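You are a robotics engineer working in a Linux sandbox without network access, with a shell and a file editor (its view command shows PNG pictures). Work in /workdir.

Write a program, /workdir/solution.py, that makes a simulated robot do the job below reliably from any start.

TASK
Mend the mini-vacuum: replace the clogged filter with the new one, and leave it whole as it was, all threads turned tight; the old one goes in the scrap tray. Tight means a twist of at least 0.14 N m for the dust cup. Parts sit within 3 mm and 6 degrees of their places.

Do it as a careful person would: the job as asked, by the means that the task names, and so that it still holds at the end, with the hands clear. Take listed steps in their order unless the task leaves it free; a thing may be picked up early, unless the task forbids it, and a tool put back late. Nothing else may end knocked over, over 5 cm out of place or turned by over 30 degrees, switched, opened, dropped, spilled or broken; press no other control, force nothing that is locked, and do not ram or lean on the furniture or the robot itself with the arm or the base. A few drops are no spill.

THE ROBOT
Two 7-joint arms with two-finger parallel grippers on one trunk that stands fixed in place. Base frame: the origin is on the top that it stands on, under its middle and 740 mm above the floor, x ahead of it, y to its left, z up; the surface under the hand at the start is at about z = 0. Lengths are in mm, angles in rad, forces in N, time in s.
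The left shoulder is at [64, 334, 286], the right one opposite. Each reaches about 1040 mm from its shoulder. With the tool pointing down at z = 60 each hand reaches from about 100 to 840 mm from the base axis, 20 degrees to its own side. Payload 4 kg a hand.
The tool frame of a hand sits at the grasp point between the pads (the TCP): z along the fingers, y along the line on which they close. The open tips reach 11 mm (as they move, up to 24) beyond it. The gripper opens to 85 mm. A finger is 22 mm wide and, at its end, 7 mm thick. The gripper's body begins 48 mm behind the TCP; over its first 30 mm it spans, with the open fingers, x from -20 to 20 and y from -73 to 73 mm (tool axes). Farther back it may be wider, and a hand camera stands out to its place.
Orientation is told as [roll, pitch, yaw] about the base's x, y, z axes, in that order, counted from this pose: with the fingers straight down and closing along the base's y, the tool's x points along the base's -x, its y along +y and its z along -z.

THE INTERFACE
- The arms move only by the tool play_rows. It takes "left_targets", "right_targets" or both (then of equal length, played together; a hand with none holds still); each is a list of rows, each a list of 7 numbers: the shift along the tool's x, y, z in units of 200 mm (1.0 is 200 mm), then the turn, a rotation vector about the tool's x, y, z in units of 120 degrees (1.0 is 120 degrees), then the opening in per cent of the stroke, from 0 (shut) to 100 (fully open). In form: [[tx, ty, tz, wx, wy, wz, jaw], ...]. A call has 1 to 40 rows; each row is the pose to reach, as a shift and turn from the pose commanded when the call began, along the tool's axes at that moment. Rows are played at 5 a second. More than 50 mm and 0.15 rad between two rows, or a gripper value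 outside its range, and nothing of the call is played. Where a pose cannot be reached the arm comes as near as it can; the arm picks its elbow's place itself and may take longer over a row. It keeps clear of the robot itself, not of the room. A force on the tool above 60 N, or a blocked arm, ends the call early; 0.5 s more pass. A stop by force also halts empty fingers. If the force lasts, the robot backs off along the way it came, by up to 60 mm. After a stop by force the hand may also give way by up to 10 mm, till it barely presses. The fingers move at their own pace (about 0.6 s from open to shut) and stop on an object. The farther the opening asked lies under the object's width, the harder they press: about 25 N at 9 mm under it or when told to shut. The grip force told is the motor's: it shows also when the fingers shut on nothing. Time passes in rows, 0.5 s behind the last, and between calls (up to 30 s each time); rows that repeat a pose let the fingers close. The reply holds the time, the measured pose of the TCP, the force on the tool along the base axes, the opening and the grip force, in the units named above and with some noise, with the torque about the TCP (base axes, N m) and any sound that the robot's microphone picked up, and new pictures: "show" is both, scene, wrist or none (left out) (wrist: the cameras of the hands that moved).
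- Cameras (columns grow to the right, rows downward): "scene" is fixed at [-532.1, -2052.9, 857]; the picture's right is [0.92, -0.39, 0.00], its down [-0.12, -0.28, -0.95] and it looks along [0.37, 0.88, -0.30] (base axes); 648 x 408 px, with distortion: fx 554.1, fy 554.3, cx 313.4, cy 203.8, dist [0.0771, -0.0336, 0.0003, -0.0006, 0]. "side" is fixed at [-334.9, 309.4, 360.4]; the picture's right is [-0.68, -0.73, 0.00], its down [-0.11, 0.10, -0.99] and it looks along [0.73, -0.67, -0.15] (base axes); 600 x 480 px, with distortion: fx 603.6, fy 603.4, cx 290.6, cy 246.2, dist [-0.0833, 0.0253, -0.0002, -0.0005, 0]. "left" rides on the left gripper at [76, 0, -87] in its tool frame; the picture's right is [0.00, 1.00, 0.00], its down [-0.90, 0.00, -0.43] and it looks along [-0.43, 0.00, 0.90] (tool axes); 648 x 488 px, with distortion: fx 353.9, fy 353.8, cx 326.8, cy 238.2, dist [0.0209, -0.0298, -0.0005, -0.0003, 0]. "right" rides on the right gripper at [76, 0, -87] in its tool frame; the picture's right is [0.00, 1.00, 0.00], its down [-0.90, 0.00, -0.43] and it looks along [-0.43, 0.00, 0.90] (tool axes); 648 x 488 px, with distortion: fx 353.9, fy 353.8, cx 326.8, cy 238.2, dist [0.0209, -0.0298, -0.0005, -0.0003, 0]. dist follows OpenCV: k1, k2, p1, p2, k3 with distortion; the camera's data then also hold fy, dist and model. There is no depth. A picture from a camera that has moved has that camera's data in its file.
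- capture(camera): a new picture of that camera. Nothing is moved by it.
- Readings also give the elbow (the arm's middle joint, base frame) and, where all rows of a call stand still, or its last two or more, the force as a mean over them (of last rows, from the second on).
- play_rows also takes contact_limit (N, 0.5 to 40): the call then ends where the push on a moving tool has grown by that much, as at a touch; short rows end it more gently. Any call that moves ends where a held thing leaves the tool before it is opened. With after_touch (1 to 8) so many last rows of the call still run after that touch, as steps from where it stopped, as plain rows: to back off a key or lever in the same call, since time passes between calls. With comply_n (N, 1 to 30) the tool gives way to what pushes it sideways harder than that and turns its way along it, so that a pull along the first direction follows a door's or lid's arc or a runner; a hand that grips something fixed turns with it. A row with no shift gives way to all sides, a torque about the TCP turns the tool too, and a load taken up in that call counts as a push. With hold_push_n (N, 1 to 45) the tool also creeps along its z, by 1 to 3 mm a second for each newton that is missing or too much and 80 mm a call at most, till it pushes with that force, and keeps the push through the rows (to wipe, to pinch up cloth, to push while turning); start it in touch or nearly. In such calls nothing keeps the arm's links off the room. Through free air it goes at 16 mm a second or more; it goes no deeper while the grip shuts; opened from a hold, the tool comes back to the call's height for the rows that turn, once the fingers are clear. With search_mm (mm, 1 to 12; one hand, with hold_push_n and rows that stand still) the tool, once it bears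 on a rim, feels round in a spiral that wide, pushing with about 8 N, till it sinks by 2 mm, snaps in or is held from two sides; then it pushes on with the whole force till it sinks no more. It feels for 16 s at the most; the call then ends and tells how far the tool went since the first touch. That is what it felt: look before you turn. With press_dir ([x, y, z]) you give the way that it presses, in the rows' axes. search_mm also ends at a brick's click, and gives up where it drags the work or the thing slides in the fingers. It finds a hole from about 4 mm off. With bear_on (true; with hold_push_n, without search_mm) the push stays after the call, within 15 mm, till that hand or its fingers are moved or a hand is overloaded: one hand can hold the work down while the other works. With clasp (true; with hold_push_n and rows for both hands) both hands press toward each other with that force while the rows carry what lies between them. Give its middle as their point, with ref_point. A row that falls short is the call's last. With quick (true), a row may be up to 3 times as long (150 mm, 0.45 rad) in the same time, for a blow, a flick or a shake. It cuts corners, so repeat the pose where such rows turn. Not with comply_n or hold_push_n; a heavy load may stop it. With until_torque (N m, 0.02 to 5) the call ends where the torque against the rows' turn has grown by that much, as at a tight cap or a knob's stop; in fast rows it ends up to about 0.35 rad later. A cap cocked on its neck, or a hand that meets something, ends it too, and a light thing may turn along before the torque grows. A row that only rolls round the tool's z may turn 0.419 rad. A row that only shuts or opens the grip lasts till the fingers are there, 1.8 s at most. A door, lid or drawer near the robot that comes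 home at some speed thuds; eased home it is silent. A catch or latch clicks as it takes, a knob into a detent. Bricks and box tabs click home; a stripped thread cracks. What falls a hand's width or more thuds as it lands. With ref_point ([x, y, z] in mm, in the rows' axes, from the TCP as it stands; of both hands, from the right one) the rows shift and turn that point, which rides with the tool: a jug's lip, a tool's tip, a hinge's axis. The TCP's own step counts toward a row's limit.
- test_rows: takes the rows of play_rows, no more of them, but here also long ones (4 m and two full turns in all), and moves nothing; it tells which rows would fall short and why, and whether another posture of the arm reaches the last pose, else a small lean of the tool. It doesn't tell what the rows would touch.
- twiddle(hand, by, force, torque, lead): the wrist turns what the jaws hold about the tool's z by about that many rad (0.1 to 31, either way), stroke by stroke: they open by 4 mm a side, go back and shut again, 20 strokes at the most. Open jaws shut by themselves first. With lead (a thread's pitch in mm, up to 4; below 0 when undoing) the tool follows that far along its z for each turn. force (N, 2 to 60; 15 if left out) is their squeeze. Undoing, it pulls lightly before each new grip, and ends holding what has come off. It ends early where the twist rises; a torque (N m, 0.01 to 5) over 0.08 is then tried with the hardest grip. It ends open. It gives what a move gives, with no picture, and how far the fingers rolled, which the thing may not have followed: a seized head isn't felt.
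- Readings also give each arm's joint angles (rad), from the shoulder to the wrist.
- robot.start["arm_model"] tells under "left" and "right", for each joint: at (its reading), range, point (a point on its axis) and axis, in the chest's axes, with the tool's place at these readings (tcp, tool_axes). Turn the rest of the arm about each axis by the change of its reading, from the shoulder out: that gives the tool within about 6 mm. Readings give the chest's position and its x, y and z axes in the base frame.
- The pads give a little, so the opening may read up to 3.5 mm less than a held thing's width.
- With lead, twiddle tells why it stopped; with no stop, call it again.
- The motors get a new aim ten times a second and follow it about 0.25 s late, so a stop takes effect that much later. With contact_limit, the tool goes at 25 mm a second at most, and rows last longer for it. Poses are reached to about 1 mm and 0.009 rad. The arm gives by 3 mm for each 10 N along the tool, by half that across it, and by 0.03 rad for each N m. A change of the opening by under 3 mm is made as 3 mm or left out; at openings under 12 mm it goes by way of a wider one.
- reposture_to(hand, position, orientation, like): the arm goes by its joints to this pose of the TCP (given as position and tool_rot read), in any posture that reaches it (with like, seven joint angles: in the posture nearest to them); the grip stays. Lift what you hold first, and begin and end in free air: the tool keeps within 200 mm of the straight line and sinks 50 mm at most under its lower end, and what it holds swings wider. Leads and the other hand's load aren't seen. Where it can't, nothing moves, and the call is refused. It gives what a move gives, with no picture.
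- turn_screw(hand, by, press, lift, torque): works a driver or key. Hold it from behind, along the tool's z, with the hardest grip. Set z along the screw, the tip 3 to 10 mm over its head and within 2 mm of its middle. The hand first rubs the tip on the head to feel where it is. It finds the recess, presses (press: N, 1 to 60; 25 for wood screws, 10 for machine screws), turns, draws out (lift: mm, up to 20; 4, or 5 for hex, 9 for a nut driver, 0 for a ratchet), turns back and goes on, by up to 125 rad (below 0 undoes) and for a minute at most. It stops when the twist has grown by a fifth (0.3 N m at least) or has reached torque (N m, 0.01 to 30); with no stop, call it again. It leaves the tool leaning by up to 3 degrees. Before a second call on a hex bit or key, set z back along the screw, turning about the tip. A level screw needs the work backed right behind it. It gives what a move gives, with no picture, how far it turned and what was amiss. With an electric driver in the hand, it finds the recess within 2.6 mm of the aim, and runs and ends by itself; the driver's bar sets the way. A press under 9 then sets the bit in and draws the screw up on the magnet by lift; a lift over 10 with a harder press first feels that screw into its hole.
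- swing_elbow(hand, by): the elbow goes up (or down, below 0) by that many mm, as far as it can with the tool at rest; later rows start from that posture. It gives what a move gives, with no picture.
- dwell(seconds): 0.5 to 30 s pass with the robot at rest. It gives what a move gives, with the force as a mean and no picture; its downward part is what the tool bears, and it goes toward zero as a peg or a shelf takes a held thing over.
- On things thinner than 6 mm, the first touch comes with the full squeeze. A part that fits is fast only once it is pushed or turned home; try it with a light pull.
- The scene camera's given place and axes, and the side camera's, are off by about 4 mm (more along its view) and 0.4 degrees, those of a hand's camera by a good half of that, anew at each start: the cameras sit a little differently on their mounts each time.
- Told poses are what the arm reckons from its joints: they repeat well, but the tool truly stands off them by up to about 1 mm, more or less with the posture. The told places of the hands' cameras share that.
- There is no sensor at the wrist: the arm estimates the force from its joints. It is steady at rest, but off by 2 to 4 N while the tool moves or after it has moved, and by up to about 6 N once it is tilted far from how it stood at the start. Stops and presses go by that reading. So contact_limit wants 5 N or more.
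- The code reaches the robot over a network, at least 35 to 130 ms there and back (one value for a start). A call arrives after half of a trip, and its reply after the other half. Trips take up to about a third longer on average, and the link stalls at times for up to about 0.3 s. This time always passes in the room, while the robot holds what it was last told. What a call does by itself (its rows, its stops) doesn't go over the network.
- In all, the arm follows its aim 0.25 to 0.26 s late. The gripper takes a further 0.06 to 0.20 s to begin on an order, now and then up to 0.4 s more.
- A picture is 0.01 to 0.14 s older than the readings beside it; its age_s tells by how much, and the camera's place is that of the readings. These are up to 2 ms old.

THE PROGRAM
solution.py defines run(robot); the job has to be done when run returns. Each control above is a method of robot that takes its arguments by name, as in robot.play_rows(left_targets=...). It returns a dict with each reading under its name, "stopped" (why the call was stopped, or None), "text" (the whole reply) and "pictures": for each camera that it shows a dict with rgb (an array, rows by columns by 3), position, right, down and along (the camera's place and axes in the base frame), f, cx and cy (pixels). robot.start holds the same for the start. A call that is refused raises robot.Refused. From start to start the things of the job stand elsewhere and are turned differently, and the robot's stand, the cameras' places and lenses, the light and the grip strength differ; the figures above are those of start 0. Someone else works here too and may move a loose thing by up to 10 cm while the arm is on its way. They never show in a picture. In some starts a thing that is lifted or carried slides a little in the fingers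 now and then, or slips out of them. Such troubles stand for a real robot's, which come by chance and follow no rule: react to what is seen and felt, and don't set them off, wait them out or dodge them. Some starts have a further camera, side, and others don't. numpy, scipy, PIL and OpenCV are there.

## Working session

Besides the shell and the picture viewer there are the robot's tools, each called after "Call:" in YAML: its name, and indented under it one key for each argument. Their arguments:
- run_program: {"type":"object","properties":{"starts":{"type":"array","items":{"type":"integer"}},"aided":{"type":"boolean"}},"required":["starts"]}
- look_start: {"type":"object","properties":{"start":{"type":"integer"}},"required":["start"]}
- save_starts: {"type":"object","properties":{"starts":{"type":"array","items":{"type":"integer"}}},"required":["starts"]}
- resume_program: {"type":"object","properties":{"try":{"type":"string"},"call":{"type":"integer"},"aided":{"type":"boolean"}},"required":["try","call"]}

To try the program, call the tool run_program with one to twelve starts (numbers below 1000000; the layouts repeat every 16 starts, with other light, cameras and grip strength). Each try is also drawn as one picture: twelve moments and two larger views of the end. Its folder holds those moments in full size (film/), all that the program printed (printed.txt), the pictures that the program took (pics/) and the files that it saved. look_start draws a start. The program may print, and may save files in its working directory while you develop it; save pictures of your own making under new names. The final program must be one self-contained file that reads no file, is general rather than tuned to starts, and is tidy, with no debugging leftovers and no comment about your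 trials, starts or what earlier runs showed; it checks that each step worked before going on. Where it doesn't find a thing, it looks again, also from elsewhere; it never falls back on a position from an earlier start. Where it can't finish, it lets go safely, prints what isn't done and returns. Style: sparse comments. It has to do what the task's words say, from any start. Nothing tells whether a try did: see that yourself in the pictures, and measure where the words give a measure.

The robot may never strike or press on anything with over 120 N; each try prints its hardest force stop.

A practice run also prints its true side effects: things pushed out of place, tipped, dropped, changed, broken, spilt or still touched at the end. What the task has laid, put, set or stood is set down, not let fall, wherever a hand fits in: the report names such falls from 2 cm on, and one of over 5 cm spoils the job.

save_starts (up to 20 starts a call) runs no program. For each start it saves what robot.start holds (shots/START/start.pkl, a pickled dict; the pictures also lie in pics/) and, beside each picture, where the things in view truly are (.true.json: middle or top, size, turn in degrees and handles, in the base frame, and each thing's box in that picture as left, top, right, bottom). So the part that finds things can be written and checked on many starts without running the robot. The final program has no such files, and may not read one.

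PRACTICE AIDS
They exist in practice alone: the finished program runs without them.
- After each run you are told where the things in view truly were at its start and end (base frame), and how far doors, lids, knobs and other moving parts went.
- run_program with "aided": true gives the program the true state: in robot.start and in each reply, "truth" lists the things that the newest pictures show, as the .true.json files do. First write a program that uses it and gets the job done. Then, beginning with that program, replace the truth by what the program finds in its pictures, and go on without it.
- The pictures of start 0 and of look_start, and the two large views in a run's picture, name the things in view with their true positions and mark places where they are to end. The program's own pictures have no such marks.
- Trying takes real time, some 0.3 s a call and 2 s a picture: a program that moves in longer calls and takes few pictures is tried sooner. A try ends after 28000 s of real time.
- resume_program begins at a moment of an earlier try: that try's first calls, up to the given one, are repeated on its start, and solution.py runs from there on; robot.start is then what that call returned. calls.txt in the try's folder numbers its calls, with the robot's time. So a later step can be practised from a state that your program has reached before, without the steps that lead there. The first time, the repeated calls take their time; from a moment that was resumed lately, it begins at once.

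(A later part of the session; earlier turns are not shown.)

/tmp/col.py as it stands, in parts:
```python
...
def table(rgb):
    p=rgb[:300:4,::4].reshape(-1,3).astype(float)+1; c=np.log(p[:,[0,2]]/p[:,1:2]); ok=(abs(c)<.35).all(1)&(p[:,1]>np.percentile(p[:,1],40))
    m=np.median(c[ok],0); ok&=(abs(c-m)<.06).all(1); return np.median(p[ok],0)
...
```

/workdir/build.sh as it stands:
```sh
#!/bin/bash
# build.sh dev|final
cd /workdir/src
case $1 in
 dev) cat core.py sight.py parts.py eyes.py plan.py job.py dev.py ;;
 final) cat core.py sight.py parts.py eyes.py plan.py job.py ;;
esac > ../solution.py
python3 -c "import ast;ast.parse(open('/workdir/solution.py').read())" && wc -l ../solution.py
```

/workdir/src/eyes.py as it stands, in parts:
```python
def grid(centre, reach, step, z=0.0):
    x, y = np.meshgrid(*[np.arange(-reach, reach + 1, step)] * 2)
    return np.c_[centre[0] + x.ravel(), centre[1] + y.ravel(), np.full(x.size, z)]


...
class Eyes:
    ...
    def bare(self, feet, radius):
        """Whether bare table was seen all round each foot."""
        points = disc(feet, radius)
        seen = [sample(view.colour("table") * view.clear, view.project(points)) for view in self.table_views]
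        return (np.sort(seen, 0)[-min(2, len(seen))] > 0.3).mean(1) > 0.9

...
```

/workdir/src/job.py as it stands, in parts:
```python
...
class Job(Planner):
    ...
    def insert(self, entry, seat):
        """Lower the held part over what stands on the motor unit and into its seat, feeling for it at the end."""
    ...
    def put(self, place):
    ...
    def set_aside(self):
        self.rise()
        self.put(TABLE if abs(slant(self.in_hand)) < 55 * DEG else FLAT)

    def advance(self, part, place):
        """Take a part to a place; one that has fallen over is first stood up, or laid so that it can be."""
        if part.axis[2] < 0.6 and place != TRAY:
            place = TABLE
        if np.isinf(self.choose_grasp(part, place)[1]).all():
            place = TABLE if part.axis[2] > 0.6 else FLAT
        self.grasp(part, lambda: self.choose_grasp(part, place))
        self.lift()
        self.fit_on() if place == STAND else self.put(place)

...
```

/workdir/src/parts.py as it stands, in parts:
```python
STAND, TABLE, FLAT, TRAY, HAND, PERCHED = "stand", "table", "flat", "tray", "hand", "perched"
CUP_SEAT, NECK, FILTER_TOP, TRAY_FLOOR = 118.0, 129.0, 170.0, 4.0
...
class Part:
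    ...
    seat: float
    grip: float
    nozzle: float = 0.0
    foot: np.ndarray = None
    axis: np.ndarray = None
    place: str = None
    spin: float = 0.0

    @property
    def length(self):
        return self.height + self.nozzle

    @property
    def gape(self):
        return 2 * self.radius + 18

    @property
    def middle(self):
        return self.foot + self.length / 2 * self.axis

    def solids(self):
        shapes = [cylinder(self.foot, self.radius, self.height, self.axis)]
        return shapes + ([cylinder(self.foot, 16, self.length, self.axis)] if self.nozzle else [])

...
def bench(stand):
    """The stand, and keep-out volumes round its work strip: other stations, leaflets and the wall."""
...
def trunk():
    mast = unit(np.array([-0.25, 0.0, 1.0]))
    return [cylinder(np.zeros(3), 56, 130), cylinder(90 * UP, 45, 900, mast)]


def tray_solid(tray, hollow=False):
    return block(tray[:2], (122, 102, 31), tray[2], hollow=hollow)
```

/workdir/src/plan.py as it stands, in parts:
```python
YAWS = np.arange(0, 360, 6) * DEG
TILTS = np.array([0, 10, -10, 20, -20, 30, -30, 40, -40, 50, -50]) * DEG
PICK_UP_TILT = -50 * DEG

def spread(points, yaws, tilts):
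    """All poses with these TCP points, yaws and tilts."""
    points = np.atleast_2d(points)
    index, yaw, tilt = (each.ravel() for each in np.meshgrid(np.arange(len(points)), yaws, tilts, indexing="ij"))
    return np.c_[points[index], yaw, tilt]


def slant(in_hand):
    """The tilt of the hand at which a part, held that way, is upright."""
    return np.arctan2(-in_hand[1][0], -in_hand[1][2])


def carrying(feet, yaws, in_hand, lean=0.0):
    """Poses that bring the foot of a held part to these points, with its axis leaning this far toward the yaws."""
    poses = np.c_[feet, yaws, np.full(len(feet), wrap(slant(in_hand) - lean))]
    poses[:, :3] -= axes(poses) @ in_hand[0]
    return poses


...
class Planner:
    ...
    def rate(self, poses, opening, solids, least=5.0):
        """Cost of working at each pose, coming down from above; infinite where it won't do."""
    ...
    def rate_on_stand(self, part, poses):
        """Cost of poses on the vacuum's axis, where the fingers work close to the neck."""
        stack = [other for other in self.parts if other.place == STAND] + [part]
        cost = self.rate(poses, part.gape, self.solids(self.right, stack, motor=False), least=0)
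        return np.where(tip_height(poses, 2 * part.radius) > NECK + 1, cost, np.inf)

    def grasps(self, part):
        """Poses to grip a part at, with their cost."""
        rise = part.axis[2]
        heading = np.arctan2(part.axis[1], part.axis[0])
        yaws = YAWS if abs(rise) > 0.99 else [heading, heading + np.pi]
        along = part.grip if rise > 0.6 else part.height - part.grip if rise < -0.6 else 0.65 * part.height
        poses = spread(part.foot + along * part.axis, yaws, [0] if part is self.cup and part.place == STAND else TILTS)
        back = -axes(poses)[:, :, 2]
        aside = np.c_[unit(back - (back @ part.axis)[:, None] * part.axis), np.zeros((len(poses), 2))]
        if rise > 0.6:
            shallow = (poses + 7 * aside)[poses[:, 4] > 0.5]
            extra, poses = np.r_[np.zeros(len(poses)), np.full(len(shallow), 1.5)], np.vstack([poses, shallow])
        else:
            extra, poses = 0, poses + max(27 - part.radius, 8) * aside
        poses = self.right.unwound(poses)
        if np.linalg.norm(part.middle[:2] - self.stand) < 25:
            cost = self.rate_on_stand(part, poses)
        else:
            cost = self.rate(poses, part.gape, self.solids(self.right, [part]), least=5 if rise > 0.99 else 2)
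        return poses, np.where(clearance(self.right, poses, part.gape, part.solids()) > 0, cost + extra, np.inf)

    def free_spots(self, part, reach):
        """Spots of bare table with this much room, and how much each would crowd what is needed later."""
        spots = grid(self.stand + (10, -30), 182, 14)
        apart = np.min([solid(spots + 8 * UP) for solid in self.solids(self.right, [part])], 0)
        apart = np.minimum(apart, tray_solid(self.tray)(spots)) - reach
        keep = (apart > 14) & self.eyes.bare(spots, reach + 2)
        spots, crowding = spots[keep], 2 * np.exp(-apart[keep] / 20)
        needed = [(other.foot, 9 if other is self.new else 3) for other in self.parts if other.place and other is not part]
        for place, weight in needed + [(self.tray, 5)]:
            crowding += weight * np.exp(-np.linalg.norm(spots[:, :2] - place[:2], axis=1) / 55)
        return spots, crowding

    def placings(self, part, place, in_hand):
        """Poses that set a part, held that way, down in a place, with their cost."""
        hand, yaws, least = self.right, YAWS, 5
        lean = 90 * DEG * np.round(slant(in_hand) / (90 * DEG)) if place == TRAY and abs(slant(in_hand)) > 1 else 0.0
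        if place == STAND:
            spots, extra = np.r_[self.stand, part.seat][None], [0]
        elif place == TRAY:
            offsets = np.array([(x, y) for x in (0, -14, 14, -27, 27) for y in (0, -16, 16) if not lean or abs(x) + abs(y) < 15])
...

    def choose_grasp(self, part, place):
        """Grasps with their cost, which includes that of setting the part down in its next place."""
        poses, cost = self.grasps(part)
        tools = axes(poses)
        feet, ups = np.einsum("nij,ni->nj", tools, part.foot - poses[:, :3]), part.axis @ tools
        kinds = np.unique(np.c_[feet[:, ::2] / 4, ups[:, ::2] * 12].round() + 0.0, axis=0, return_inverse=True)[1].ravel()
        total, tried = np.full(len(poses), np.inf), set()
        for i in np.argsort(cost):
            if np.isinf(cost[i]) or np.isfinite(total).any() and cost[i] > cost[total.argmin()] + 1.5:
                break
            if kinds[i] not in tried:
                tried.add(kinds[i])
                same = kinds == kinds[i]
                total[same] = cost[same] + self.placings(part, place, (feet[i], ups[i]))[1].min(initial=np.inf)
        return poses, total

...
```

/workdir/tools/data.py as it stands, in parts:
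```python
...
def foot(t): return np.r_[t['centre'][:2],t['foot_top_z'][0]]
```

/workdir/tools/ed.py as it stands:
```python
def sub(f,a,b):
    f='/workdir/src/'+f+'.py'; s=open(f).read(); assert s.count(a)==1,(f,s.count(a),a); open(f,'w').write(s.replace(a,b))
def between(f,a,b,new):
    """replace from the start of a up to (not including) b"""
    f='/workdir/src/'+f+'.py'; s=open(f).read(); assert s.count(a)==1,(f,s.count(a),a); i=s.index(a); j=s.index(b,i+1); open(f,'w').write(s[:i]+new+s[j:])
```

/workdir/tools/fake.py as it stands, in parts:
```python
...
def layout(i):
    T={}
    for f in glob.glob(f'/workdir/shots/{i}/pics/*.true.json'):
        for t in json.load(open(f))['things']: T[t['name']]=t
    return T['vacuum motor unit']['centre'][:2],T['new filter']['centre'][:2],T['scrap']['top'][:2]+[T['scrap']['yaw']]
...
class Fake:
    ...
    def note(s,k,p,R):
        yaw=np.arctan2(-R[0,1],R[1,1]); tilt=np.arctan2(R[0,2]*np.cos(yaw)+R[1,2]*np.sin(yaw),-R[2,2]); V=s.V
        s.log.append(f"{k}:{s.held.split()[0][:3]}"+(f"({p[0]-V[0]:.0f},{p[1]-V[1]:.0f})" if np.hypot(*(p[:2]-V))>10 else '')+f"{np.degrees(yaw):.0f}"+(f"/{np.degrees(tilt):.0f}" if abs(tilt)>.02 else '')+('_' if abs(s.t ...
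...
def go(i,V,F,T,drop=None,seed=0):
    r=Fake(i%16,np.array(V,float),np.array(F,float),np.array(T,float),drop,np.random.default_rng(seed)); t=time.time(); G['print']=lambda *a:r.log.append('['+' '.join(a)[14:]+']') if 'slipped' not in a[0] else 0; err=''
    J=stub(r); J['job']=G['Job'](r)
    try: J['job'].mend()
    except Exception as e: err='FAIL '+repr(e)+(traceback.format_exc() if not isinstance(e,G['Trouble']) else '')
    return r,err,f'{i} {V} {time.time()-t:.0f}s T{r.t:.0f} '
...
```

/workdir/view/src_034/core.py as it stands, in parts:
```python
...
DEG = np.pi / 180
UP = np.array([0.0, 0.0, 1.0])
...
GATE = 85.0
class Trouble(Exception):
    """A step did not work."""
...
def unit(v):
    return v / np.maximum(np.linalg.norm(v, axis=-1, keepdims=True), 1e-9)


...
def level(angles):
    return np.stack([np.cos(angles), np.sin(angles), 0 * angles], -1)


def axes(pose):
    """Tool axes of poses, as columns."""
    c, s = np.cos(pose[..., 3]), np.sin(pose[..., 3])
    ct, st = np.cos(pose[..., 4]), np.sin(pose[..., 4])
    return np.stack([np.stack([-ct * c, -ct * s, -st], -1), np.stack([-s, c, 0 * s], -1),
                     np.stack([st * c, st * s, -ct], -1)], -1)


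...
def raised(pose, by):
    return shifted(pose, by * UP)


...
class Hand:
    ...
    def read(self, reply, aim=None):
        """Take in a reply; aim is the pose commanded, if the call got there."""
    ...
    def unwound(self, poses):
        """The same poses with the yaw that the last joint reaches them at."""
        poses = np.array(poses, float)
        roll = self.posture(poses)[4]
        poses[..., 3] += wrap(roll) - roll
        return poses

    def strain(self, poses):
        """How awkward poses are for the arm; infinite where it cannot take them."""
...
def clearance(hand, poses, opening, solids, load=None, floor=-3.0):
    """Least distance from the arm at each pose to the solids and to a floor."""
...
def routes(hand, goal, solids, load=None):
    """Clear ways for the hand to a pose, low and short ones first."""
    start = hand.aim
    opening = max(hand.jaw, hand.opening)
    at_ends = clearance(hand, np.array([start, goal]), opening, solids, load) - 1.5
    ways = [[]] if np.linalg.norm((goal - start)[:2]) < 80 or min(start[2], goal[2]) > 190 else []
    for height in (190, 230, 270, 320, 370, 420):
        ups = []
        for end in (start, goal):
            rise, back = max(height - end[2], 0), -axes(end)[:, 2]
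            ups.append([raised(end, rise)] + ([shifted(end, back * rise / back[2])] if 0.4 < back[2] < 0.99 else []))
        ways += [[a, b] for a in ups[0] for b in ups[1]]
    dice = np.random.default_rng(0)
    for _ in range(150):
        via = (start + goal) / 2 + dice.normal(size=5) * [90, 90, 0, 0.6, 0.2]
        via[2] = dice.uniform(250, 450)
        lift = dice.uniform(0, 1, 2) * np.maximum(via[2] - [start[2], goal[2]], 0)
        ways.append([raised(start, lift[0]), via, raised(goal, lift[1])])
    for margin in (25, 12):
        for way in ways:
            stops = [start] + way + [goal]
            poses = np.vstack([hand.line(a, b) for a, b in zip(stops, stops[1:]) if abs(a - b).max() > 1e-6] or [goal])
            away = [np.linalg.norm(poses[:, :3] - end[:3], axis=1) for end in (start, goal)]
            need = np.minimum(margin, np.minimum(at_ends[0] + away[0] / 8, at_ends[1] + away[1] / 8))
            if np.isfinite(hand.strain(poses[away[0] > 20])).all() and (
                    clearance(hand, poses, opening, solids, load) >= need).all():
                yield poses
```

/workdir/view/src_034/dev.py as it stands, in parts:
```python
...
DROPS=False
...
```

```bash
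cd /workdir && cat > tools/drops.py <<'EOF'
"""python3 tools/drops.py N layouts...: random drops with diagnosis"""
import sys,os; sys.path.insert(0,'/workdir/tools'); os.environ.setdefault('MARGIN','2')
from fake import *
N=int(sys.argv[1]); J=G['Job']; rec=J.recover; note=[]
def recover(s,t):
    if 'no clear way' in str(t) or 'cannot get' in str(t):
        if s.held: d=f"held {s.held.name[:3]} slant {np.degrees(G['slant'](s.in_hand)):.0f} T{np.isfinite(s.placings(s.held,'table',s.in_hand)[1]).sum()} F{np.isfinite(s.placings(s.held,'flat',s.in_hand)[1]).sum()}"
        else:
            p=s.last; d=f"{p.name[:3]} g{np.isfinite(s.grasps(p)[1]).sum()} T{np.isfinite(s.choose_grasp(p,'table')[1]).sum()} F{np.isfinite(s.choose_grasp(p,'flat')[1]).sum()}"
        note.append(d+' '+str(t)[:14])
        if s.mishaps>3: raise t
    rec(s,t)
J.recover=recover; adv=J.advance
def advance(s,p,*a): s.last=p; adv(s,p,*a)
J.advance=advance
for i in map(int,sys.argv[2:]):
    for seed in range(N):
        note.clear(); rng=np.random.default_rng(i*100+seed); r,err,o=go(i,*layout(i),[int(rng.integers(2,10))],i*100+seed)
        k=[j for j,x in enumerate(r.log) if 'DROP' in x]
        L=[x for x in r.log[k[0]-1:] if x[0]!='['] if k else []
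        print(seed,o,' '.join(L[:8]),'||',note[-1:] ,err[:300],flush=True)
EOF
cat > tools/drops.sh <<'EOF'
cd /workdir; (timeout 560 python3 tools/drops.py $1 0 1 2 3 4 5 6 7 > /tmp/f1.txt 2>&1 &) ; timeout 560 python3 tools/drops.py $1 8 9 10 11 12 13 14 15 > /tmp/f2.txt 2>&1; while pgrep -f tools/drops.py >/dev/null; do sleep 1; done; cat /tmp/f1.txt /tmp/f2.txt > /tmp/f.txt; echo $(grep -c FAIL /tmp/f.txt) of $(wc -l < /tmp/f.txt); grep FAIL /tmp/f.txt | sed -E "s/FAIL Trouble\('there is no clear.*//; s/\.0//g; s/ [0-9]+s T[0-9]+ //; s/ there is no cl//" | cut -c1-200 | head -${2:-30}
EOF
bash tools/drops.sh 4
```

```text
24 of 64
2 0 [230, -200] t:mes(122,82)-114 DROP(133,51,36) || ['mes g3 T0 F0'] 
3 0 [230, -200] t:mes(122,82)-114 DROP(95,69,64) || ['mes g4 T0 F0'] 
1 1 [280, -200] t:foa-150 DROP(-149,-26,-122) t:clo-150/20 p:clo(-31,-129)-162/20 t:new(30,119)-90 p:new-150 || ['foa g3 T0 F0'] 
3 1 [280, -200] t:new(30,119)-90 DROP(96,42,inv) || ['new g176 T0 F0'] 
1 2 [230, -200] t:foa-144 DROP(147,-11,-156) t:clo-144/20 p:clo(-1,-148)150/20 t:new(-42,67)-84/20 p:new-144/20 || ['foa g0 T0 F0'] 
1 3 [230, -200] t:mes-144 DROP(146,-15,11) t:foa-144 p:foa(136,96)-96 t:clo-144/10 p:clo(49,-144)-174/10 t:new(-75,57)-66/20 p:new-144/20 || ['mes g0 T0 F0'] 
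1 4 [280, -200] t:clo-150/20 DROP(46,-115,inv) || ['clo g11 T0 F0'] 
0 5 [280, -200] t:foa(-60,96)-102 DROP(-135,21,0) || ['foa g0 T0 F0'] 
3 5 [280, -200] t:foa-150 DROP(-68,80,146) t:clo-150 p:clo(97,-164)-144 t:new(-115,-36)-90/30 p:new-156/30 || ['foa g3 T0 F0'] 
0 6 [330, -200] t:foa-156 DROP(-113,77,-6) t:clo-156 p:clo(1,-157)150 t:new(-142,-192)96/30 p:new-156/30 || ['foa g5 T0 F0'] 
1 6 [330, -200] t:foa-156 DROP(-40,79,-42) t:clo-156 p:clo(1,-157)150 t:new(-142,-192)96/30 p:new-156/30 || ['foa g3 T0 F0'] 
3 7 [280, -300] t:dus(136,-114)168 DROP(122,-127,-62) || ['dus g10 T0 F0'] 
0 8 [230, -200] t:dus63 DROP(145,-108,-104) t:mes-144 p:mes(122,96)-96 t:foa-144 p:foa(-60,96)-96 t:clo-144/20 p:clo(19,-147)162/20 || ['dus g14 T0 F0'] 
0 9 [230, -200] t:new(79,19)-126 DROP(75,62,inv) || ['new g76 T0 F0'] 
1 9 [230, -200] t:foa(-60,96)-102 DROP(-115,50,-17) || ['foa g0 T0 F0'] 
2 9 [230, -200] t:foa(-60,96)-102 DROP(-45,102,-122) || ['foa g1 T0 F0'] 
3 9 [230, -200] t:mes(136,96)-102 DROP(139,126,1) || ['mes g0 T0 F0'] 
2 10 [330, -300] t:new(1,-104)132 DROP(7,-202,156) || ['new g0 T0 F0'] 
3 10 [330, -300] t:foa-174 DROP(-23,89,-94) t:clo-174/20 p:clo(-147,-133)144/20 t:new(1,-104)132 p:new-174 || ['foa g0 T0 F0'] 
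0 12 [330, -200] t:foa(-102,96)-102 DROP(-158,149,-100) || ['foa g0 T0 F0'] 
3 12 [330, -200] t:dus(122,-128)180 DROP(67,-124,79) || ['dus g0 T0 F0'] 
1 13 [280, -250] t:dus45 DROP(-27,-164,3) t:mes-162/20 p:mes(-172,96)-96/20 t:foa-162 p:foa(136,82)-120 t:clo-162 p:clo(131,-93)156 || ['dus g0 T0 F0'] 
1 14 [230, -200] t:mes(136,54)-150 DROP(134,106,inv) || ['mes g138 T0 F0'] 
3 15 [280, -200] t:mes-150 DROP(158,101,inv) t:foa-150 p:foa(-60,96)-96 t:clo-150 p:clo(96,-153)180 t:new(-121,-86)174/30 p:new-150/30 || ['mes g131 T0 F0'] 
```

```bash
cd /workdir && cat > /tmp/t.py <<'EOF'
import sys,os; sys.path.insert(0,'/workdir/tools'); os.environ.setdefault('MARGIN','2')
from fake import *
globals().update({k:v for k,v in G.items() if not k.startswith('__') and k not in('print',)})
J=G['Job']; adv=J.advance
def advance(s,p,*a): s.last=p; adv(s,p,*a)
J.advance=advance
def recover(s,t,rec=J.recover):
    if 'no clear' not in str(t): return rec(s,t)
    p=s.last; sp,_=s.free_spots(p,p.length/2); print(p.name,'spots',len(sp),len(s.free_spots(p,p.radius)[0]),[(q.name[:3],q.foot[:2].round()) for q in s.parts],s.tray.round())
    sol=s.solids(s.right,[p]); yaws=np.tile(YAWS[::4],len(sp)); sp=np.repeat(sp,15,0)
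    ups=level(yaws); feet=sp+p.radius*UP-p.length/2*ups
    again=s.right.unwound(np.c_[feet + 0.65 * p.height * ups + 14 * UP, yaws, 0 * yaws + PICK_UP_TILT])
    st=np.maximum(s.right.strain(again),s.right.strain(raised(again,GATE)))
    print(' again: strain ok',np.isfinite(st).sum(),'rate ok',np.isfinite(s.rate(again,p.gape,sol)).sum(), 'no solids',np.isfinite(s.rate(again,p.gape,[])).sum(),'bench only',np.isfinite(s.rate(again,p.gape,bench(s.stand)+trunk())).sum())
    raise t
J.recover=recover
for i,seed in ((1,3),(0,2),(6,0),(15,3),(7,3),(9,2)):
    rng=np.random.default_rng(i*100+seed); r,err,o=go(i,*layout(i),[int(rng.integers(2,10))],i*100+seed)
EOF
python3 /tmp/t.py | cut -c1-260
```

```text
new filter spots 61 204 [('dus', array([ 402., -342.])), ('mes', array([ 416., -216.])), ('foa', array([ 178., -104.])), ('clo', array([ 249., -329.])), ('new', array([ 376., -158.]))] [ 249. -329.   -2.]
 again: strain ok 74 rate ok 1 no solids 74 bench only 18
mesh shroud spots 88 177 [('dus', array([ 366., -244.])), ('mes', array([ 339., -167.])), ('foa', array([ 230., -200.])), ('clo', array([ 274., -344.])), ('new', array([ 230., -200.]))] [ 274. -344.   -2.]
 again: strain ok 35 rate ok 0 no solids 35 bench only 5
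foam sleeve spots 180 218 [('dus', array([ 466., -314.])), ('mes', array([ 466., -146.])), ('foa', array([ 195., -120.])), ('clo', array([ 331., -357.])), ('new', array([ 330., -200.]))] [ 331. -357.   -2.]
 again: strain ok 232 rate ok 0 no solids 232 bench only 60
mesh shroud spots 151 232 [('dus', array([ 430., -230.])), ('mes', array([438., -99.])), ('foa', array([ 280., -200.])), ('clo', array([ 376., -353.])), ('new', array([ 280., -200.]))] [ 376. -353.   -1.]
 again: strain ok 86 rate ok 1 no solids 86 bench only 23
dust cup spots 0 151 [('dus', array([ 372., -369.])), ('mes', array([ 280., -300.])), ('foa', array([ 280., -300.])), ('clo', array([ 269., -428.])), ('new', array([ 280., -300.]))] [ 269. -428.    0.]
 again: strain ok 0 rate ok 0 no solids 0 bench only 0
foam sleeve spots 135 177 [('dus', array([ 380., -286.])), ('mes', array([ 366., -104.])), ('foa', array([197., -80.])), ('clo', array([ 278., -350.])), ('new', array([ 230., -200.]))] [ 278. -350.   -2.]
 again: strain ok 16 rate ok 0 no solids 16 bench only 2
```

```bash
cd /workdir && python3 - <<'EOF'
import cv2,glob,numpy as np
fs=sorted(glob.glob('/workdir/runs/038_start204/pics/*_right.png'),key=lambda f:int(f.split('/')[-1].split('_')[0]))
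ims=[cv2.imread(f) for f in fs[41:45]]
cv2.imwrite('/workdir/view/a.png',np.vstack([np.hstack(ims[:2]),np.hstack(ims[2:])]))
EOF
```

```text
(no output)
```

View /workdir/view/a.png

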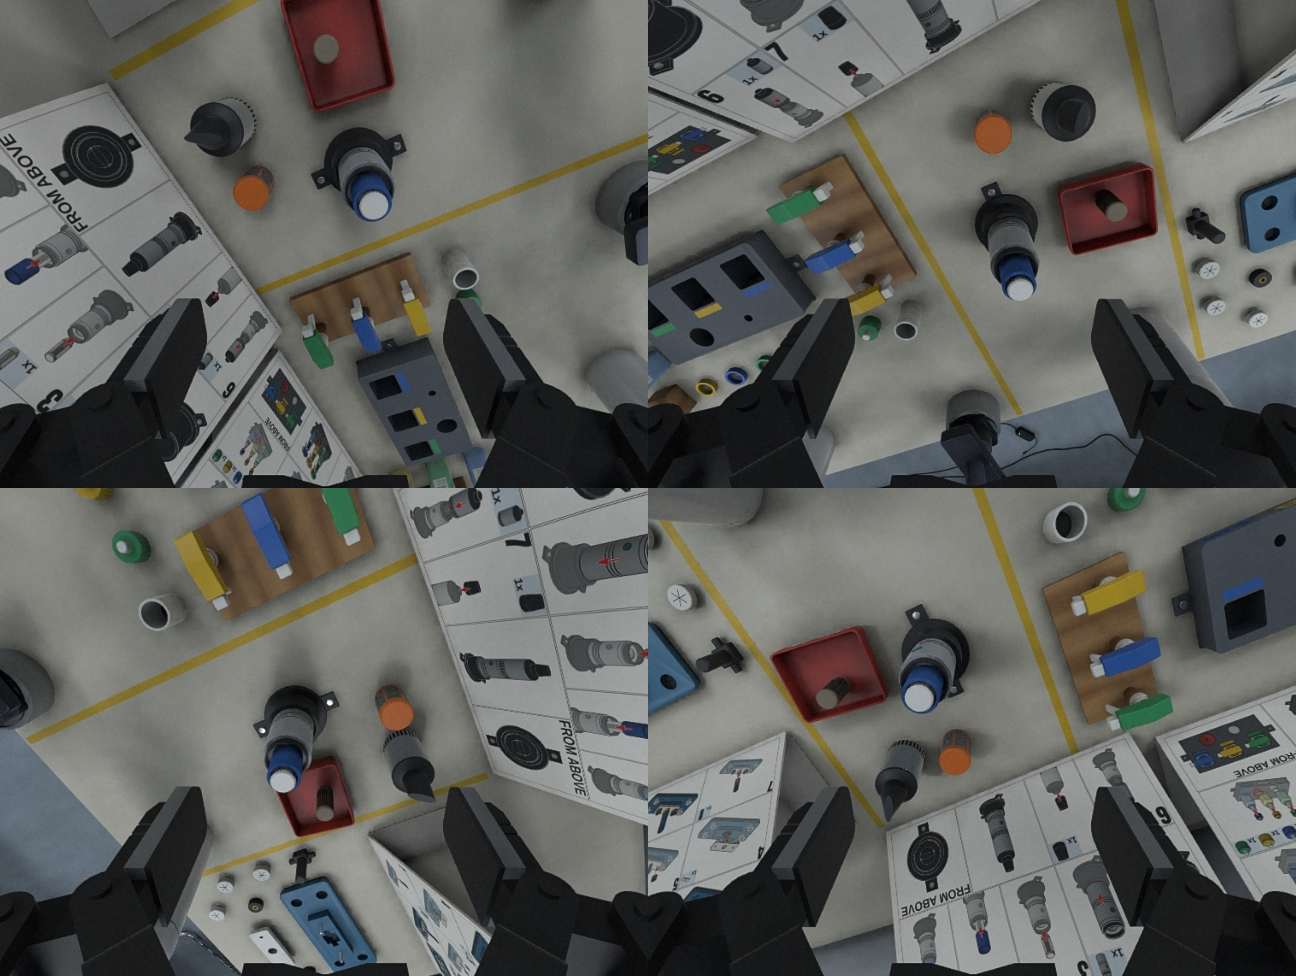

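```bash
cd /workdir && python3 - <<'EOF'
import sys; sys.path.insert(0,'/workdir/tools')
from ed import *
between('plan','    def grasps(','    def choose_grasp(','''    def grasps(self, part):
        """Poses to grip a part at, with their cost."""
        rise = part.axis[2]
        heading = np.arctan2(part.axis[1], part.axis[0])
        yaws = YAWS if abs(rise) > 0.99 else [heading, heading + np.pi]
        tilts = [0] if part is self.cup and part.place == STAND else TILTS
        alongs = [part.grip] if rise > 0.6 else [part.height - part.grip] if rise < -0.6 else part.height * LYING_GRIPS
        poses = spread(part.foot + np.outer(alongs, part.axis), yaws, tilts)
        extra = np.repeat(np.arange(len(alongs)), len(yaws) * len(tilts))
        back = -axes(poses)[:, :, 2]
        aside = np.c_[unit(back - (back @ part.axis)[:, None] * part.axis), np.zeros((len(poses), 2))]
        if rise > 0.6:
            steep = poses[:, 4] > 0.5
            poses, extra = np.vstack([poses, (poses + 7 * aside)[steep]]), np.r_[extra, extra[steep] + 1.5]
        else:
            poses = poses + part.shallow * aside
        poses = self.right.unwound(poses)
        if np.linalg.norm(part.middle[:2] - self.stand) < 25:
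            cost = self.rate_on_stand(part, poses)
        else:
            cost = self.rate(poses, part.gape, self.solids(self.right, [part]), least=5 if rise > 0.99 else 1)
        return poses, np.where(clearance(self.right, poses, part.gape, part.solids()) > 0, cost + extra, np.inf)

    def room(self, part, spots):
        """How far a part's side would be from other things at these spots; nil where no bare table was seen."""
        apart = np.min([solid(spots + 8 * UP) for solid in self.solids(self.right, [part])], 0)
        return (np.minimum(apart, tray_solid(self.tray)(spots)) - part.radius) * self.eyes.bare(spots, part.radius + 2)

    def free_spots(self, part):
        """Spots of bare table for a part, and how much each would crowd what is needed later."""
        spots = grid(self.stand + (10, -30), 182, 14)
        apart = self.room(part, spots)
        spots, crowding = spots[apart > 14], 2 * np.exp(-apart[apart > 14] / 20)
        needed = [(other.foot, 9 if other is self.new else 3) for other in self.parts if other.place and other is not part]
        for place, weight in needed + [(self.tray, 5)]:
            crowding += weight * np.exp(-np.linalg.norm(spots[:, :2] - place[:2], axis=1) / 55)
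        return spots, crowding

    def placings(self, part, place, in_hand):
        """Poses that set a part, held that way, down in a place, with their cost."""
        hand, yaws, least = self.right, YAWS, 5
        lean = 90 * DEG * np.round(slant(in_hand) / (90 * DEG)) if place == TRAY and abs(slant(in_hand)) > 1 else 0.0
        if place == STAND:
            spots, extra = np.r_[self.stand, part.seat][None], [0]
        elif place == TRAY:
            offsets = np.array([(x, y) for x in (0, -14, 14, -27, 27) for y in (0, -16, 16) if not lean or abs(x) + abs(y) < 15])
            spots = np.r_[self.tray[:2], TRAY_FLOOR] + offsets @ level(self.tray[2] + np.array([0, np.pi / 2]))
            extra = np.linalg.norm(offsets, axis=1) / 30
        else:
            spots, extra = self.free_spots(part)
            yaws, least = YAWS[::3], 10 if place == TABLE else 2
            lean = 0.0 if place == TABLE else np.copysign(90 * DEG, slant(in_hand))
        spots, yaws, extra = np.repeat(spots, len(yaws), 0), np.tile(yaws, len(spots)), np.repeat(extra, len(yaws))
        ups = np.sin(lean) * level(yaws) + np.cos(lean) * UP
        feet = spots + (part.radius * abs(np.sin(lean)) + part.length / 2 * abs(np.cos(lean))) * UP - part.length / 2 * ups
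        poses = hand.unwound(carrying(feet, yaws, in_hand, lean))
        if place == STAND:
            return poses, self.rate_on_stand(part, poses)
        cost = self.rate(poses, part.gape, self.solids(hand, [part]), least) + extra
        if place == FLAT:
            fine = np.isfinite(cost)
            cost[fine] += self.rate_lying(part, feet[fine], ups[fine])
        return poses, cost

    def rate_lying(self, part, feet, ups):
        """Cost of standing a part up from where it would lie."""
        cost, solids = np.full(len(feet), np.inf), self.solids(self.right, [part])
        along = part.height * LYING_GRIPS[0]
        for tilt in TILTS[abs(TILTS) > 25 * DEG] if len(feet) else ():
            up = np.array([np.sign(tilt), 0, 0]) @ axes(np.r_[0, 0, 0, np.pi, tilt])
            down = -UP @ axes(np.r_[0, 0, 0, 0, tilt])
            standing = self.placings(part, TABLE, (part.shallow * down - along * up, up))[1].min(initial=np.inf)
            yaws = np.arctan2(ups[:, 1], ups[:, 0]) + np.pi * (tilt > 0)
            poses = np.c_[feet + along * ups + part.shallow * UP, yaws, np.full(len(feet), tilt)]
            if np.isfinite(standing):
                cost = np.minimum(cost, standing + self.rate(self.right.unwound(poses), part.gape, solids))
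        ends = [feet + ups * reach - part.radius * UP for reach in (part.radius / 2, part.length - part.radius / 2)]
        return np.where(np.min([self.room(part, end) for end in ends], 0) > 5, cost, np.inf) if len(feet) else cost

''')
sub('plan','PICK_UP_TILT = -50 * DEG','LYING_GRIPS = np.array([0.65, 0.8, 0.5, 0.3])')
sub('parts','''    @property
    def middle(self):''','''    @property
    def shallow(self):
        """How far short of its axis the TCP stays when it lies, so that the fingertips clear the table."""
        return max(27 - self.radius, 8)

    @property
    def middle(self):''')
EOF
bash tools/drops.sh 4; awk '{print $5}' /tmp/f.txt | sort -n | tail -5 | tr '\n' ' '
```

```text
13 of 55
1 1 [280, -200] t:foa-150 DROP(-149,-26,-122) t:clo-150/20 p:clo(-31,-129)-162/20 t:new(30,119)-90 p:new-150 t:foa(-153,-32)-123/40_ p:foa(-179,68)180/40_ || ['foa g14 T3 F5'] 
3 1 [280, -200] t:new(30,119)-90 DROP(96,42,inv) || ['new g185 T0 F0'] 
1 3 [230, -200] t:mes-144 DROP(146,-15,11) t:foa-144 p:foa(136,96)-90 t:clo-144/10 p:clo(49,-144)-174/10 t:new(-75,57)-66/20 p:new-144/20 || ['mes g0 T0 F0'] 
1 4 [280, -200] t:clo-150/20 DROP(46,-115,inv) || ['clo g15 T0 F0'] 
2 4 [280, -200] t:foa(136,-44)-144 DROP(169,-176,up) || ['foa g0 T0 F0'] 
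3 4 [280, -200] t:foa(136,-44)-144 DROP(152,9,26) || ['foa g0 T0 F0'] 
0 5 [280, -200] t:foa(-60,96)-102 DROP(-135,21,0) || ['foa g0 T0 F0'] 
0 9 [230, -200] t:new(79,19)-126 DROP(75,62,inv) || ['new g85 T0 F0'] 
1 9 [230, -200] t:foa(-60,96)-102 DROP(-115,50,-17) || ['foa g0 T0 F0'] 
3 9 [230, -200] t:mes(136,96)-102 DROP(139,126,1) || ['mes g0 T0 F0'] 
2 10 [330, -300] t:new(1,-104)132 DROP(7,-202,156) || ['new g0 T0 F0'] 
3 12 [330, -200] t:dus(122,-128)180 DROP(67,-124,79) || ['dus g0 T0 F0'] 
3 15 [280, -200] t:mes-150 DROP(158,101,inv) t:foa-150 p:foa(-60,96)-90 t:clo-150 p:clo(96,-153)180 t:new(-121,-86)174/30 p:new-144/30 || ['mes g111 T0 F0'] 
26s 28s 42s 62s 71s 
```

```bash
cd /workdir && cat > /tmp/t.py <<'EOF'
import sys,os; sys.path.insert(0,'/workdir/tools'); os.environ.setdefault('MARGIN','2')
from fake import *
globals().update({k:v for k,v in G.items() if not k.startswith('__') and k not in('print',)})
J=G['Job']; adv=J.advance
def advance(s,p,*a): s.last=p; adv(s,p,*a)
J.advance=advance
names=['trunk','mast','base','left','st1','st2','flange','spray','pegs','mop','mopleaf','leaf','wall']
def recover(s,t,rec=J.recover):
    if 'no clear' not in str(t): return rec(s,t)
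    p=s.last; poses,c=s.grasps(p); h=s.right
    st=np.maximum(h.strain(poses),h.strain(raised(poses,GATE))); ok=np.isfinite(st); P=poses[ok]
    sol=s.solids(h,[p]); print(p.name,p.middle.round(),'reach ok',ok.sum(),'of',len(ok),'finite',np.isfinite(c).sum(),[(q.name[:3],q.foot[:2].round()) for q in s.parts if q.place=='table' and q is not p],s.tray.round())
    if len(P):
        R=np.array([np.min([clearance(h,raised(P,u),p.gape,[x],floor=-99) for u in(0,40,GATE)],0) for x in sol]+[clearance(h,P,p.gape,[],floor=-3),clearance(h,P,p.gape,p.solids(),floor=-99)])
        nm=names+[f'thing{i}' for i in range(len(sol)-len(names))]+['floor','self']
        for i in np.argsort(-R.min(0))[:3]: print('    ',(P[i,3:]/DEG).round(),f'{R[:,i].min():.1f}',nm[R[:,i].argmin()])
    raise t
J.recover=recover
for i,seed in ((3,1),(4,2),(4,3),(5,0),(9,1),(9,3),(10,2),(12,3),(1,1)):
    rng=np.random.default_rng(i*100+seed); r,err,o=go(i,*layout(i),[int(rng.integers(2,10))],i*100+seed)
EOF
python3 /tmp/t.py | sed 's/array//g' | cut -c1-200
```

```text
mesh shroud [ 376. -215.   22.] reach ok 28 of 88 finite 0 [('dus', ([ 366., -272.]))] [ 279. -344.   -1.]
     [192.   0.] -7.5 thing3
     [192.  10.] -10.6 thing3
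     [192.  10.] -14.3 leaf
foam sleeve [ 449. -376.   22.] reach ok 619 of 840 finite 0 [('dus', ([ 402., -342.])), ('mes', ([ 416., -146.]))] [ 229. -332.   -2.]
     [288.   0.] -2.0 thing4
     [282.   0.] -3.7 thing3
     [150.  10.] -3.8 leaf
foam sleeve [ 432. -191.   18.] reach ok 33 of 88 finite 0 [('dus', ([ 402., -342.])), ('mes', ([ 416., -146.]))] [ 229. -332.   -2.]
     [206. -20.] -16.9 thing5
     [206. -10.] -21.0 thing5
     [206. -20.] -25.2 thing5
foam sleeve [ 145. -179.   18.] reach ok 13 of 88 finite 0 [('dus', ([ 416., -244.])), ('mes', ([ 402., -118.]))] [ 377. -364.   -2.]
     [180.  20.] -23.5 thing1
     [180.  30.] -26.1 thing0
     [180.  30.] -27.5 thing7
foam sleeve [ 115. -150.   18.] reach ok 16 of 88 finite 0 [('dus', ([ 380., -286.])), ('mes', ([ 366., -104.]))] [ 278. -350.   -2.]
     [343.  40.] -19.7 mast
     [343.  40.] -21.1 mast
     [343.  40.] -21.8 mast
mesh shroud [369. -74.  22.] reach ok 74 of 88 finite 0 [('dus', ([ 380., -286.]))] [ 278. -350.   -2.]
     [362. -20.] -21.7 spray
     [362. -30.] -23.7 spray
     [362. -30.] -23.7 spray
new filter [ 337. -502.   13.] reach ok 28 of 88 finite 0 [('dus', ([ 466., -442.])), ('mes', ([ 452., -218.])), ('foa', ([ 466., -316.]))] [ 183. -433.   -2.]
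     [156. -10.] -9.8 mop
     [156.   0.] -11.6 mop
     [156.  10.] -13.3 mop
dust cup [ 397. -324.   28.] reach ok 76 of 88 finite 0 [] [ 299. -335.   -2.]
     [80. 30.] -6.0 thing2
     [260. -30.] -6.0 thing2
     [260.  40.] -6.0 thing2
foam sleeve [ 108. -132.   18.] reach ok 18 of 88 finite 14 [('dus', ([ 402., -342.])), ('mes', ([ 416., -216.]))] [ 249. -329.   -2.]
     [180.  40.] 7.5 self
     [180.  30.] 7.5 self
     [180.  30.] 7.5 self
```

```bash
cd /workdir && python3 - <<'EOF'
import sys; sys.path.insert(0,'/workdir/tools')
from ed import *
between('plan','    def rate_lying(','    def choose_grasp(','''    def rate_lying(self, part, feet, ups):
        """Cost of standing a part up from where it would lie."""
        cost, solids = np.full(len(feet), np.inf), self.solids(self.right, [part])
        along = part.height * LYING_GRIPS[0]
        for tilt in TILTS[abs(TILTS) > 25 * DEG]:
            turn = np.pi * (tilt > 0)
            up, _, above = axes(np.r_[0, 0, 0, turn, tilt])
            standing = self.placings(part, TABLE, (-part.shallow * above - along * up, up))[1].min(initial=np.inf)
            poses = np.c_[feet + along * ups + part.shallow * UP, np.arctan2(ups[:, 1], ups[:, 0]) + turn, [tilt] * len(feet)]
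            cost = np.minimum(cost, standing + self.rate(self.right.unwound(poses), part.gape, solids))
        return cost

''')
sub('plan','''        if place == FLAT:
            fine = np.isfinite(cost)
            cost[fine] += self.rate_lying(part, feet[fine], ups[fine])
''','''        if place == FLAT and len(cost):
            for reach in (part.radius / 2, part.length - part.radius / 2):
                cost[self.room(part, feet + reach * ups - part.radius * UP) < 5] = np.inf
            fine = np.isfinite(cost)
            upended = abs(slant(in_hand)) > 115 * DEG and part.axis[2] < -0.6
            cost[fine] += np.minimum(self.rate_lying(part, feet[fine], ups[fine]), 30 if upended else np.inf)
''')
sub('plan','''needed = [(other.foot, 9 if other is self.new else 3) for other in self.parts if other.place and other is not part]
''','''needed = [(other.foot, 9 if other is self.new or other.axis[2] < 0.9 else 3)
                  for other in self.parts if other.place and other is not part]
''')
sub('job','''        if part.axis[2] < 0.6 and place != TRAY:
''','''        if np.isinf(self.grasps(part)[1]).all():
            part, place = self.neighbour(part), TABLE
        if part.axis[2] < 0.6 and place != TRAY:
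''')
sub('job','''    def advance(self, part, place):''','''    def neighbour(self, part):
        """The part that stands in the way of gripping this one."""
        near = {np.linalg.norm(other.middle - part.middle): other for other in self.parts
                if other.place == TABLE and other is not part}
        if min(near, default=np.inf) > 130:
            part.place = None
            raise Trouble(f"the hand cannot get at the {part.name}")
        return near[min(near)]

    def advance(self, part, place):''')
sub('job','''        self.put(TABLE if abs(slant(self.in_hand)) < 55 * DEG else FLAT)''','''        can_stand = np.isfinite(self.placings(self.held, TABLE, self.in_hand)[1]).any()
        self.put(TABLE if can_stand else FLAT)''')
EOF
bash tools/drops.sh 4; awk '{print $5}' /tmp/f.txt | sort -n | tail -5 | tr '\n' ' '
```

```text
9 of 55
1 1 [280, -200] t:foa-150 DROP(-149,-26,-122) t:clo-150/20 p:clo(-31,-129)-162/20 t:new(30,119)-90 p:new-150 t:foa(-153,-32)-123/40_ p:foa(-179,68)180/40_ || ['foa g14 T3 F5'] 
1 4 [280, -200] t:clo-150/20 DROP(46,-115,inv) || ['clo g15 T0 F0'] 
0 5 [280, -200] t:foa(-60,96)-102 DROP(-135,21,0) || ['foa g0 T0 F0 the hand canno'] FAIL Trouble('the hand cannot get at the foam sleeve')
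0 9 [230, -200] t:new(79,19)-126 DROP(75,62,inv) || ['new g85 T0 F0'] 
1 9 [230, -200] t:foa(-60,96)-102 DROP(-115,50,-17) || ['foa g0 T0 F0 the hand canno'] FAIL Trouble('the hand cannot get at the foam sleeve')
3 9 [230, -200] t:mes(136,96)-102 DROP(139,126,1) || ['mes g0 T0 F0 the hand canno'] FAIL Trouble('the hand cannot get at the mesh shroud')
2 10 [330, -300] t:new(1,-104)132 DROP(7,-202,156) || ['new g0 T0 F0 the hand canno'] FAIL Trouble('the hand cannot get at the new filter')
3 12 [330, -200] t:dus(122,-128)180 DROP(67,-124,79) || ['dus g0 T0 F0 the hand canno'] FAIL Trouble('the hand cannot get at the dust cup')
3 15 [280, -200] t:mes-150 DROP(158,101,inv) t:foa-150 p:foa(-60,96)-90 t:clo-150 p:clo(96,-153)180 t:new(-121,-86)174/30 p:new-144/30 || ['mes g111 T0 F0'] 
37s 38s 58s 91s 107s 
```

```bash
cd /workdir && cat > /tmp/t.py <<'EOF'
import sys,os; sys.path.insert(0,'/workdir/tools'); os.environ.setdefault('MARGIN','2')
from fake import *
globals().update({k:v for k,v in G.items() if not k.startswith('__') and k not in('print',)})
J=G['Job']; adv=J.advance
def advance(s,p,*a): s.last=p; adv(s,p,*a)
J.advance=advance
def recover(s,t,rec=J.recover):
    if 'no clear' not in str(t): return rec(s,t)
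    p=s.last; poses,c=s.grasps(p); h=s.right
    print(p.name,p.middle.round(),{int(round(t/DEG)):int(np.isfinite(c[abs(poses[:,4]-t)<.01]).sum()) for t in TILTS})
    if p.axis[2]>-.5:
        poses,c=s.choose_grasp(p,'table')
        for q in poses[np.isfinite(c)]:
            g=raised(q,GATE); print(q.round(2),h.aim.round(2),h.strain(g),clearance(h,np.array([g,raised(g,80),raised(g,160)]),p.gape,s.solids(h)).round(),[round(float(h.strain(raised(g,u))),1) for u in (50,100,150,200)])
    raise t
J.recover=recover
for i,seed in ((9,0),(15,3),(1,1)):
    rng=np.random.default_rng(i*100+seed); r,err,o=go(i,*layout(i),[int(rng.integers(2,10))],i*100+seed)
EOF
python3 /tmp/t.py | sed 's/array//g' | cut -c1-200
```

```text
new filter [ 305. -138.   30.] {0: 34, 10: 17, -10: 7, 20: 8, -20: 4, 30: 7, -30: 6, 40: 2, -40: 0, 50: 0, -50: 0}
mesh shroud [438. -99.  30.] {0: 25, 10: 20, -10: 28, 20: 7, -20: 18, 30: 1, -30: 12, 40: 0, -40: 0, 50: 0, -50: 0}
foam sleeve [ 108. -132.   18.] {0: 0, 10: 0, -10: 0, 20: 1, -20: 0, 30: 4, -30: 0, 40: 4, -40: 0, 50: 5, -50: 0}
[ 101.4  -132.     27.      6.28    0.87] [ 101.4  -132.    112.      3.14    0.7 ] 0.48351411681770623 [15. 38. 38.] [0.2, 0.2, 0.2, 0.2]
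[  94.8  -132.     27.      6.28    0.87] [ 101.4  -132.    112.      3.14    0.7 ] 0.28175117036478803 [14. 39. 38.] [0.2, 0.2, 0.2, 0.2]
[ 108.   -132.     27.      6.28    0.87] [ 101.4  -132.    112.      3.14    0.7 ] 0.6832887370366147 [18. 38. 39.] [0.3, 0.2, 0.2, 0.2]
```

```bash
cd /workdir && python3 - <<'EOF'
import sys; sys.path.insert(0,'/workdir/tools')
from ed import *
sub('core','''    for _ in range(150):
        via = (start + goal) / 2 + dice.normal(size=5) * [90, 90, 0, 0.6, 0.2]
        via[2] = dice.uniform(250, 450)
        lift = dice.uniform(0, 1, 2) * np.maximum(via[2] - [start[2], goal[2]], 0)
        ways.append([raised(start, lift[0]), via, raised(goal, lift[1])])
''','''    for count in range(300):
        via = (start + goal) / 2 + dice.normal(size=5) * [90, 90, 0, 0.6, 0.2]
        via[2] = dice.uniform(250, 450)
        lift = dice.uniform(0, 1, 2) * np.maximum(via[2] - [start[2], goal[2]], 0)
        turning = [np.r_[via[:3], end[3], 0] for end in (start, goal)] if count % 2 else [via]
        ways.append([raised(start, lift[0]), *turning, raised(goal, lift[1])])
''')
EOF
timeout 300 python3 tools/drops.py 2 1 | cut -c1-300
python3 - <<'EOF'
s=open('/workdir/src/dev.py').read()
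print(s.count('DROPS=False'))
EOF
```

```text
0 1 [280.0, -200.0] 28s T408  t:mes(136,-16)-162 DROP(122,-57,-39) t:mes(122,-57)141_ p:mes(136,68)108_ t:mes(139,59)108/40_ p:mes(134,88)-108/-50 t:mes(136,96)-102 p:mes-150 || [] 
1 1 [280.0, -200.0] 19s T400  t:foa-150 DROP(-149,-26,-122) t:clo-150/20 p:clo(-31,-129)-162/20 t:new(30,119)-90 p:new-150 t:foa(-153,-32)-123/40_ p:foa(-179,68)180/40_ || [] 
1
```

```bash
cd /workdir && cat > tools/mkdrop.sh <<'EOF'
cd /workdir; ./build.sh dev; python3 - <<'PY'
s=open('/workdir/solution.py').read()
s=s.replace("DROPS=False","""def DROPS(d):
    N=['dust','mesh','foam','clog','new','foam','mesh','dust']
    return [(N[k],k+1,'travel' if d.random()<.8 else 'rise',round(d.uniform(.2,.95),2)) for k in (int(d.integers(0,4)),int(d.integers(4,8)))]""")
open('/workdir/solution.py','w').write(s)
PY
EOF
bash tools/mkdrop.sh; grep -n "said=" src/dev.py | head -2
```

```text
1617 ../solution.py
86:    said=[x.strip().replace('Trying again: ','')[:70] for x in open('log.txt') if x.startswith(('Try','Not','Done','INJ'))]
```

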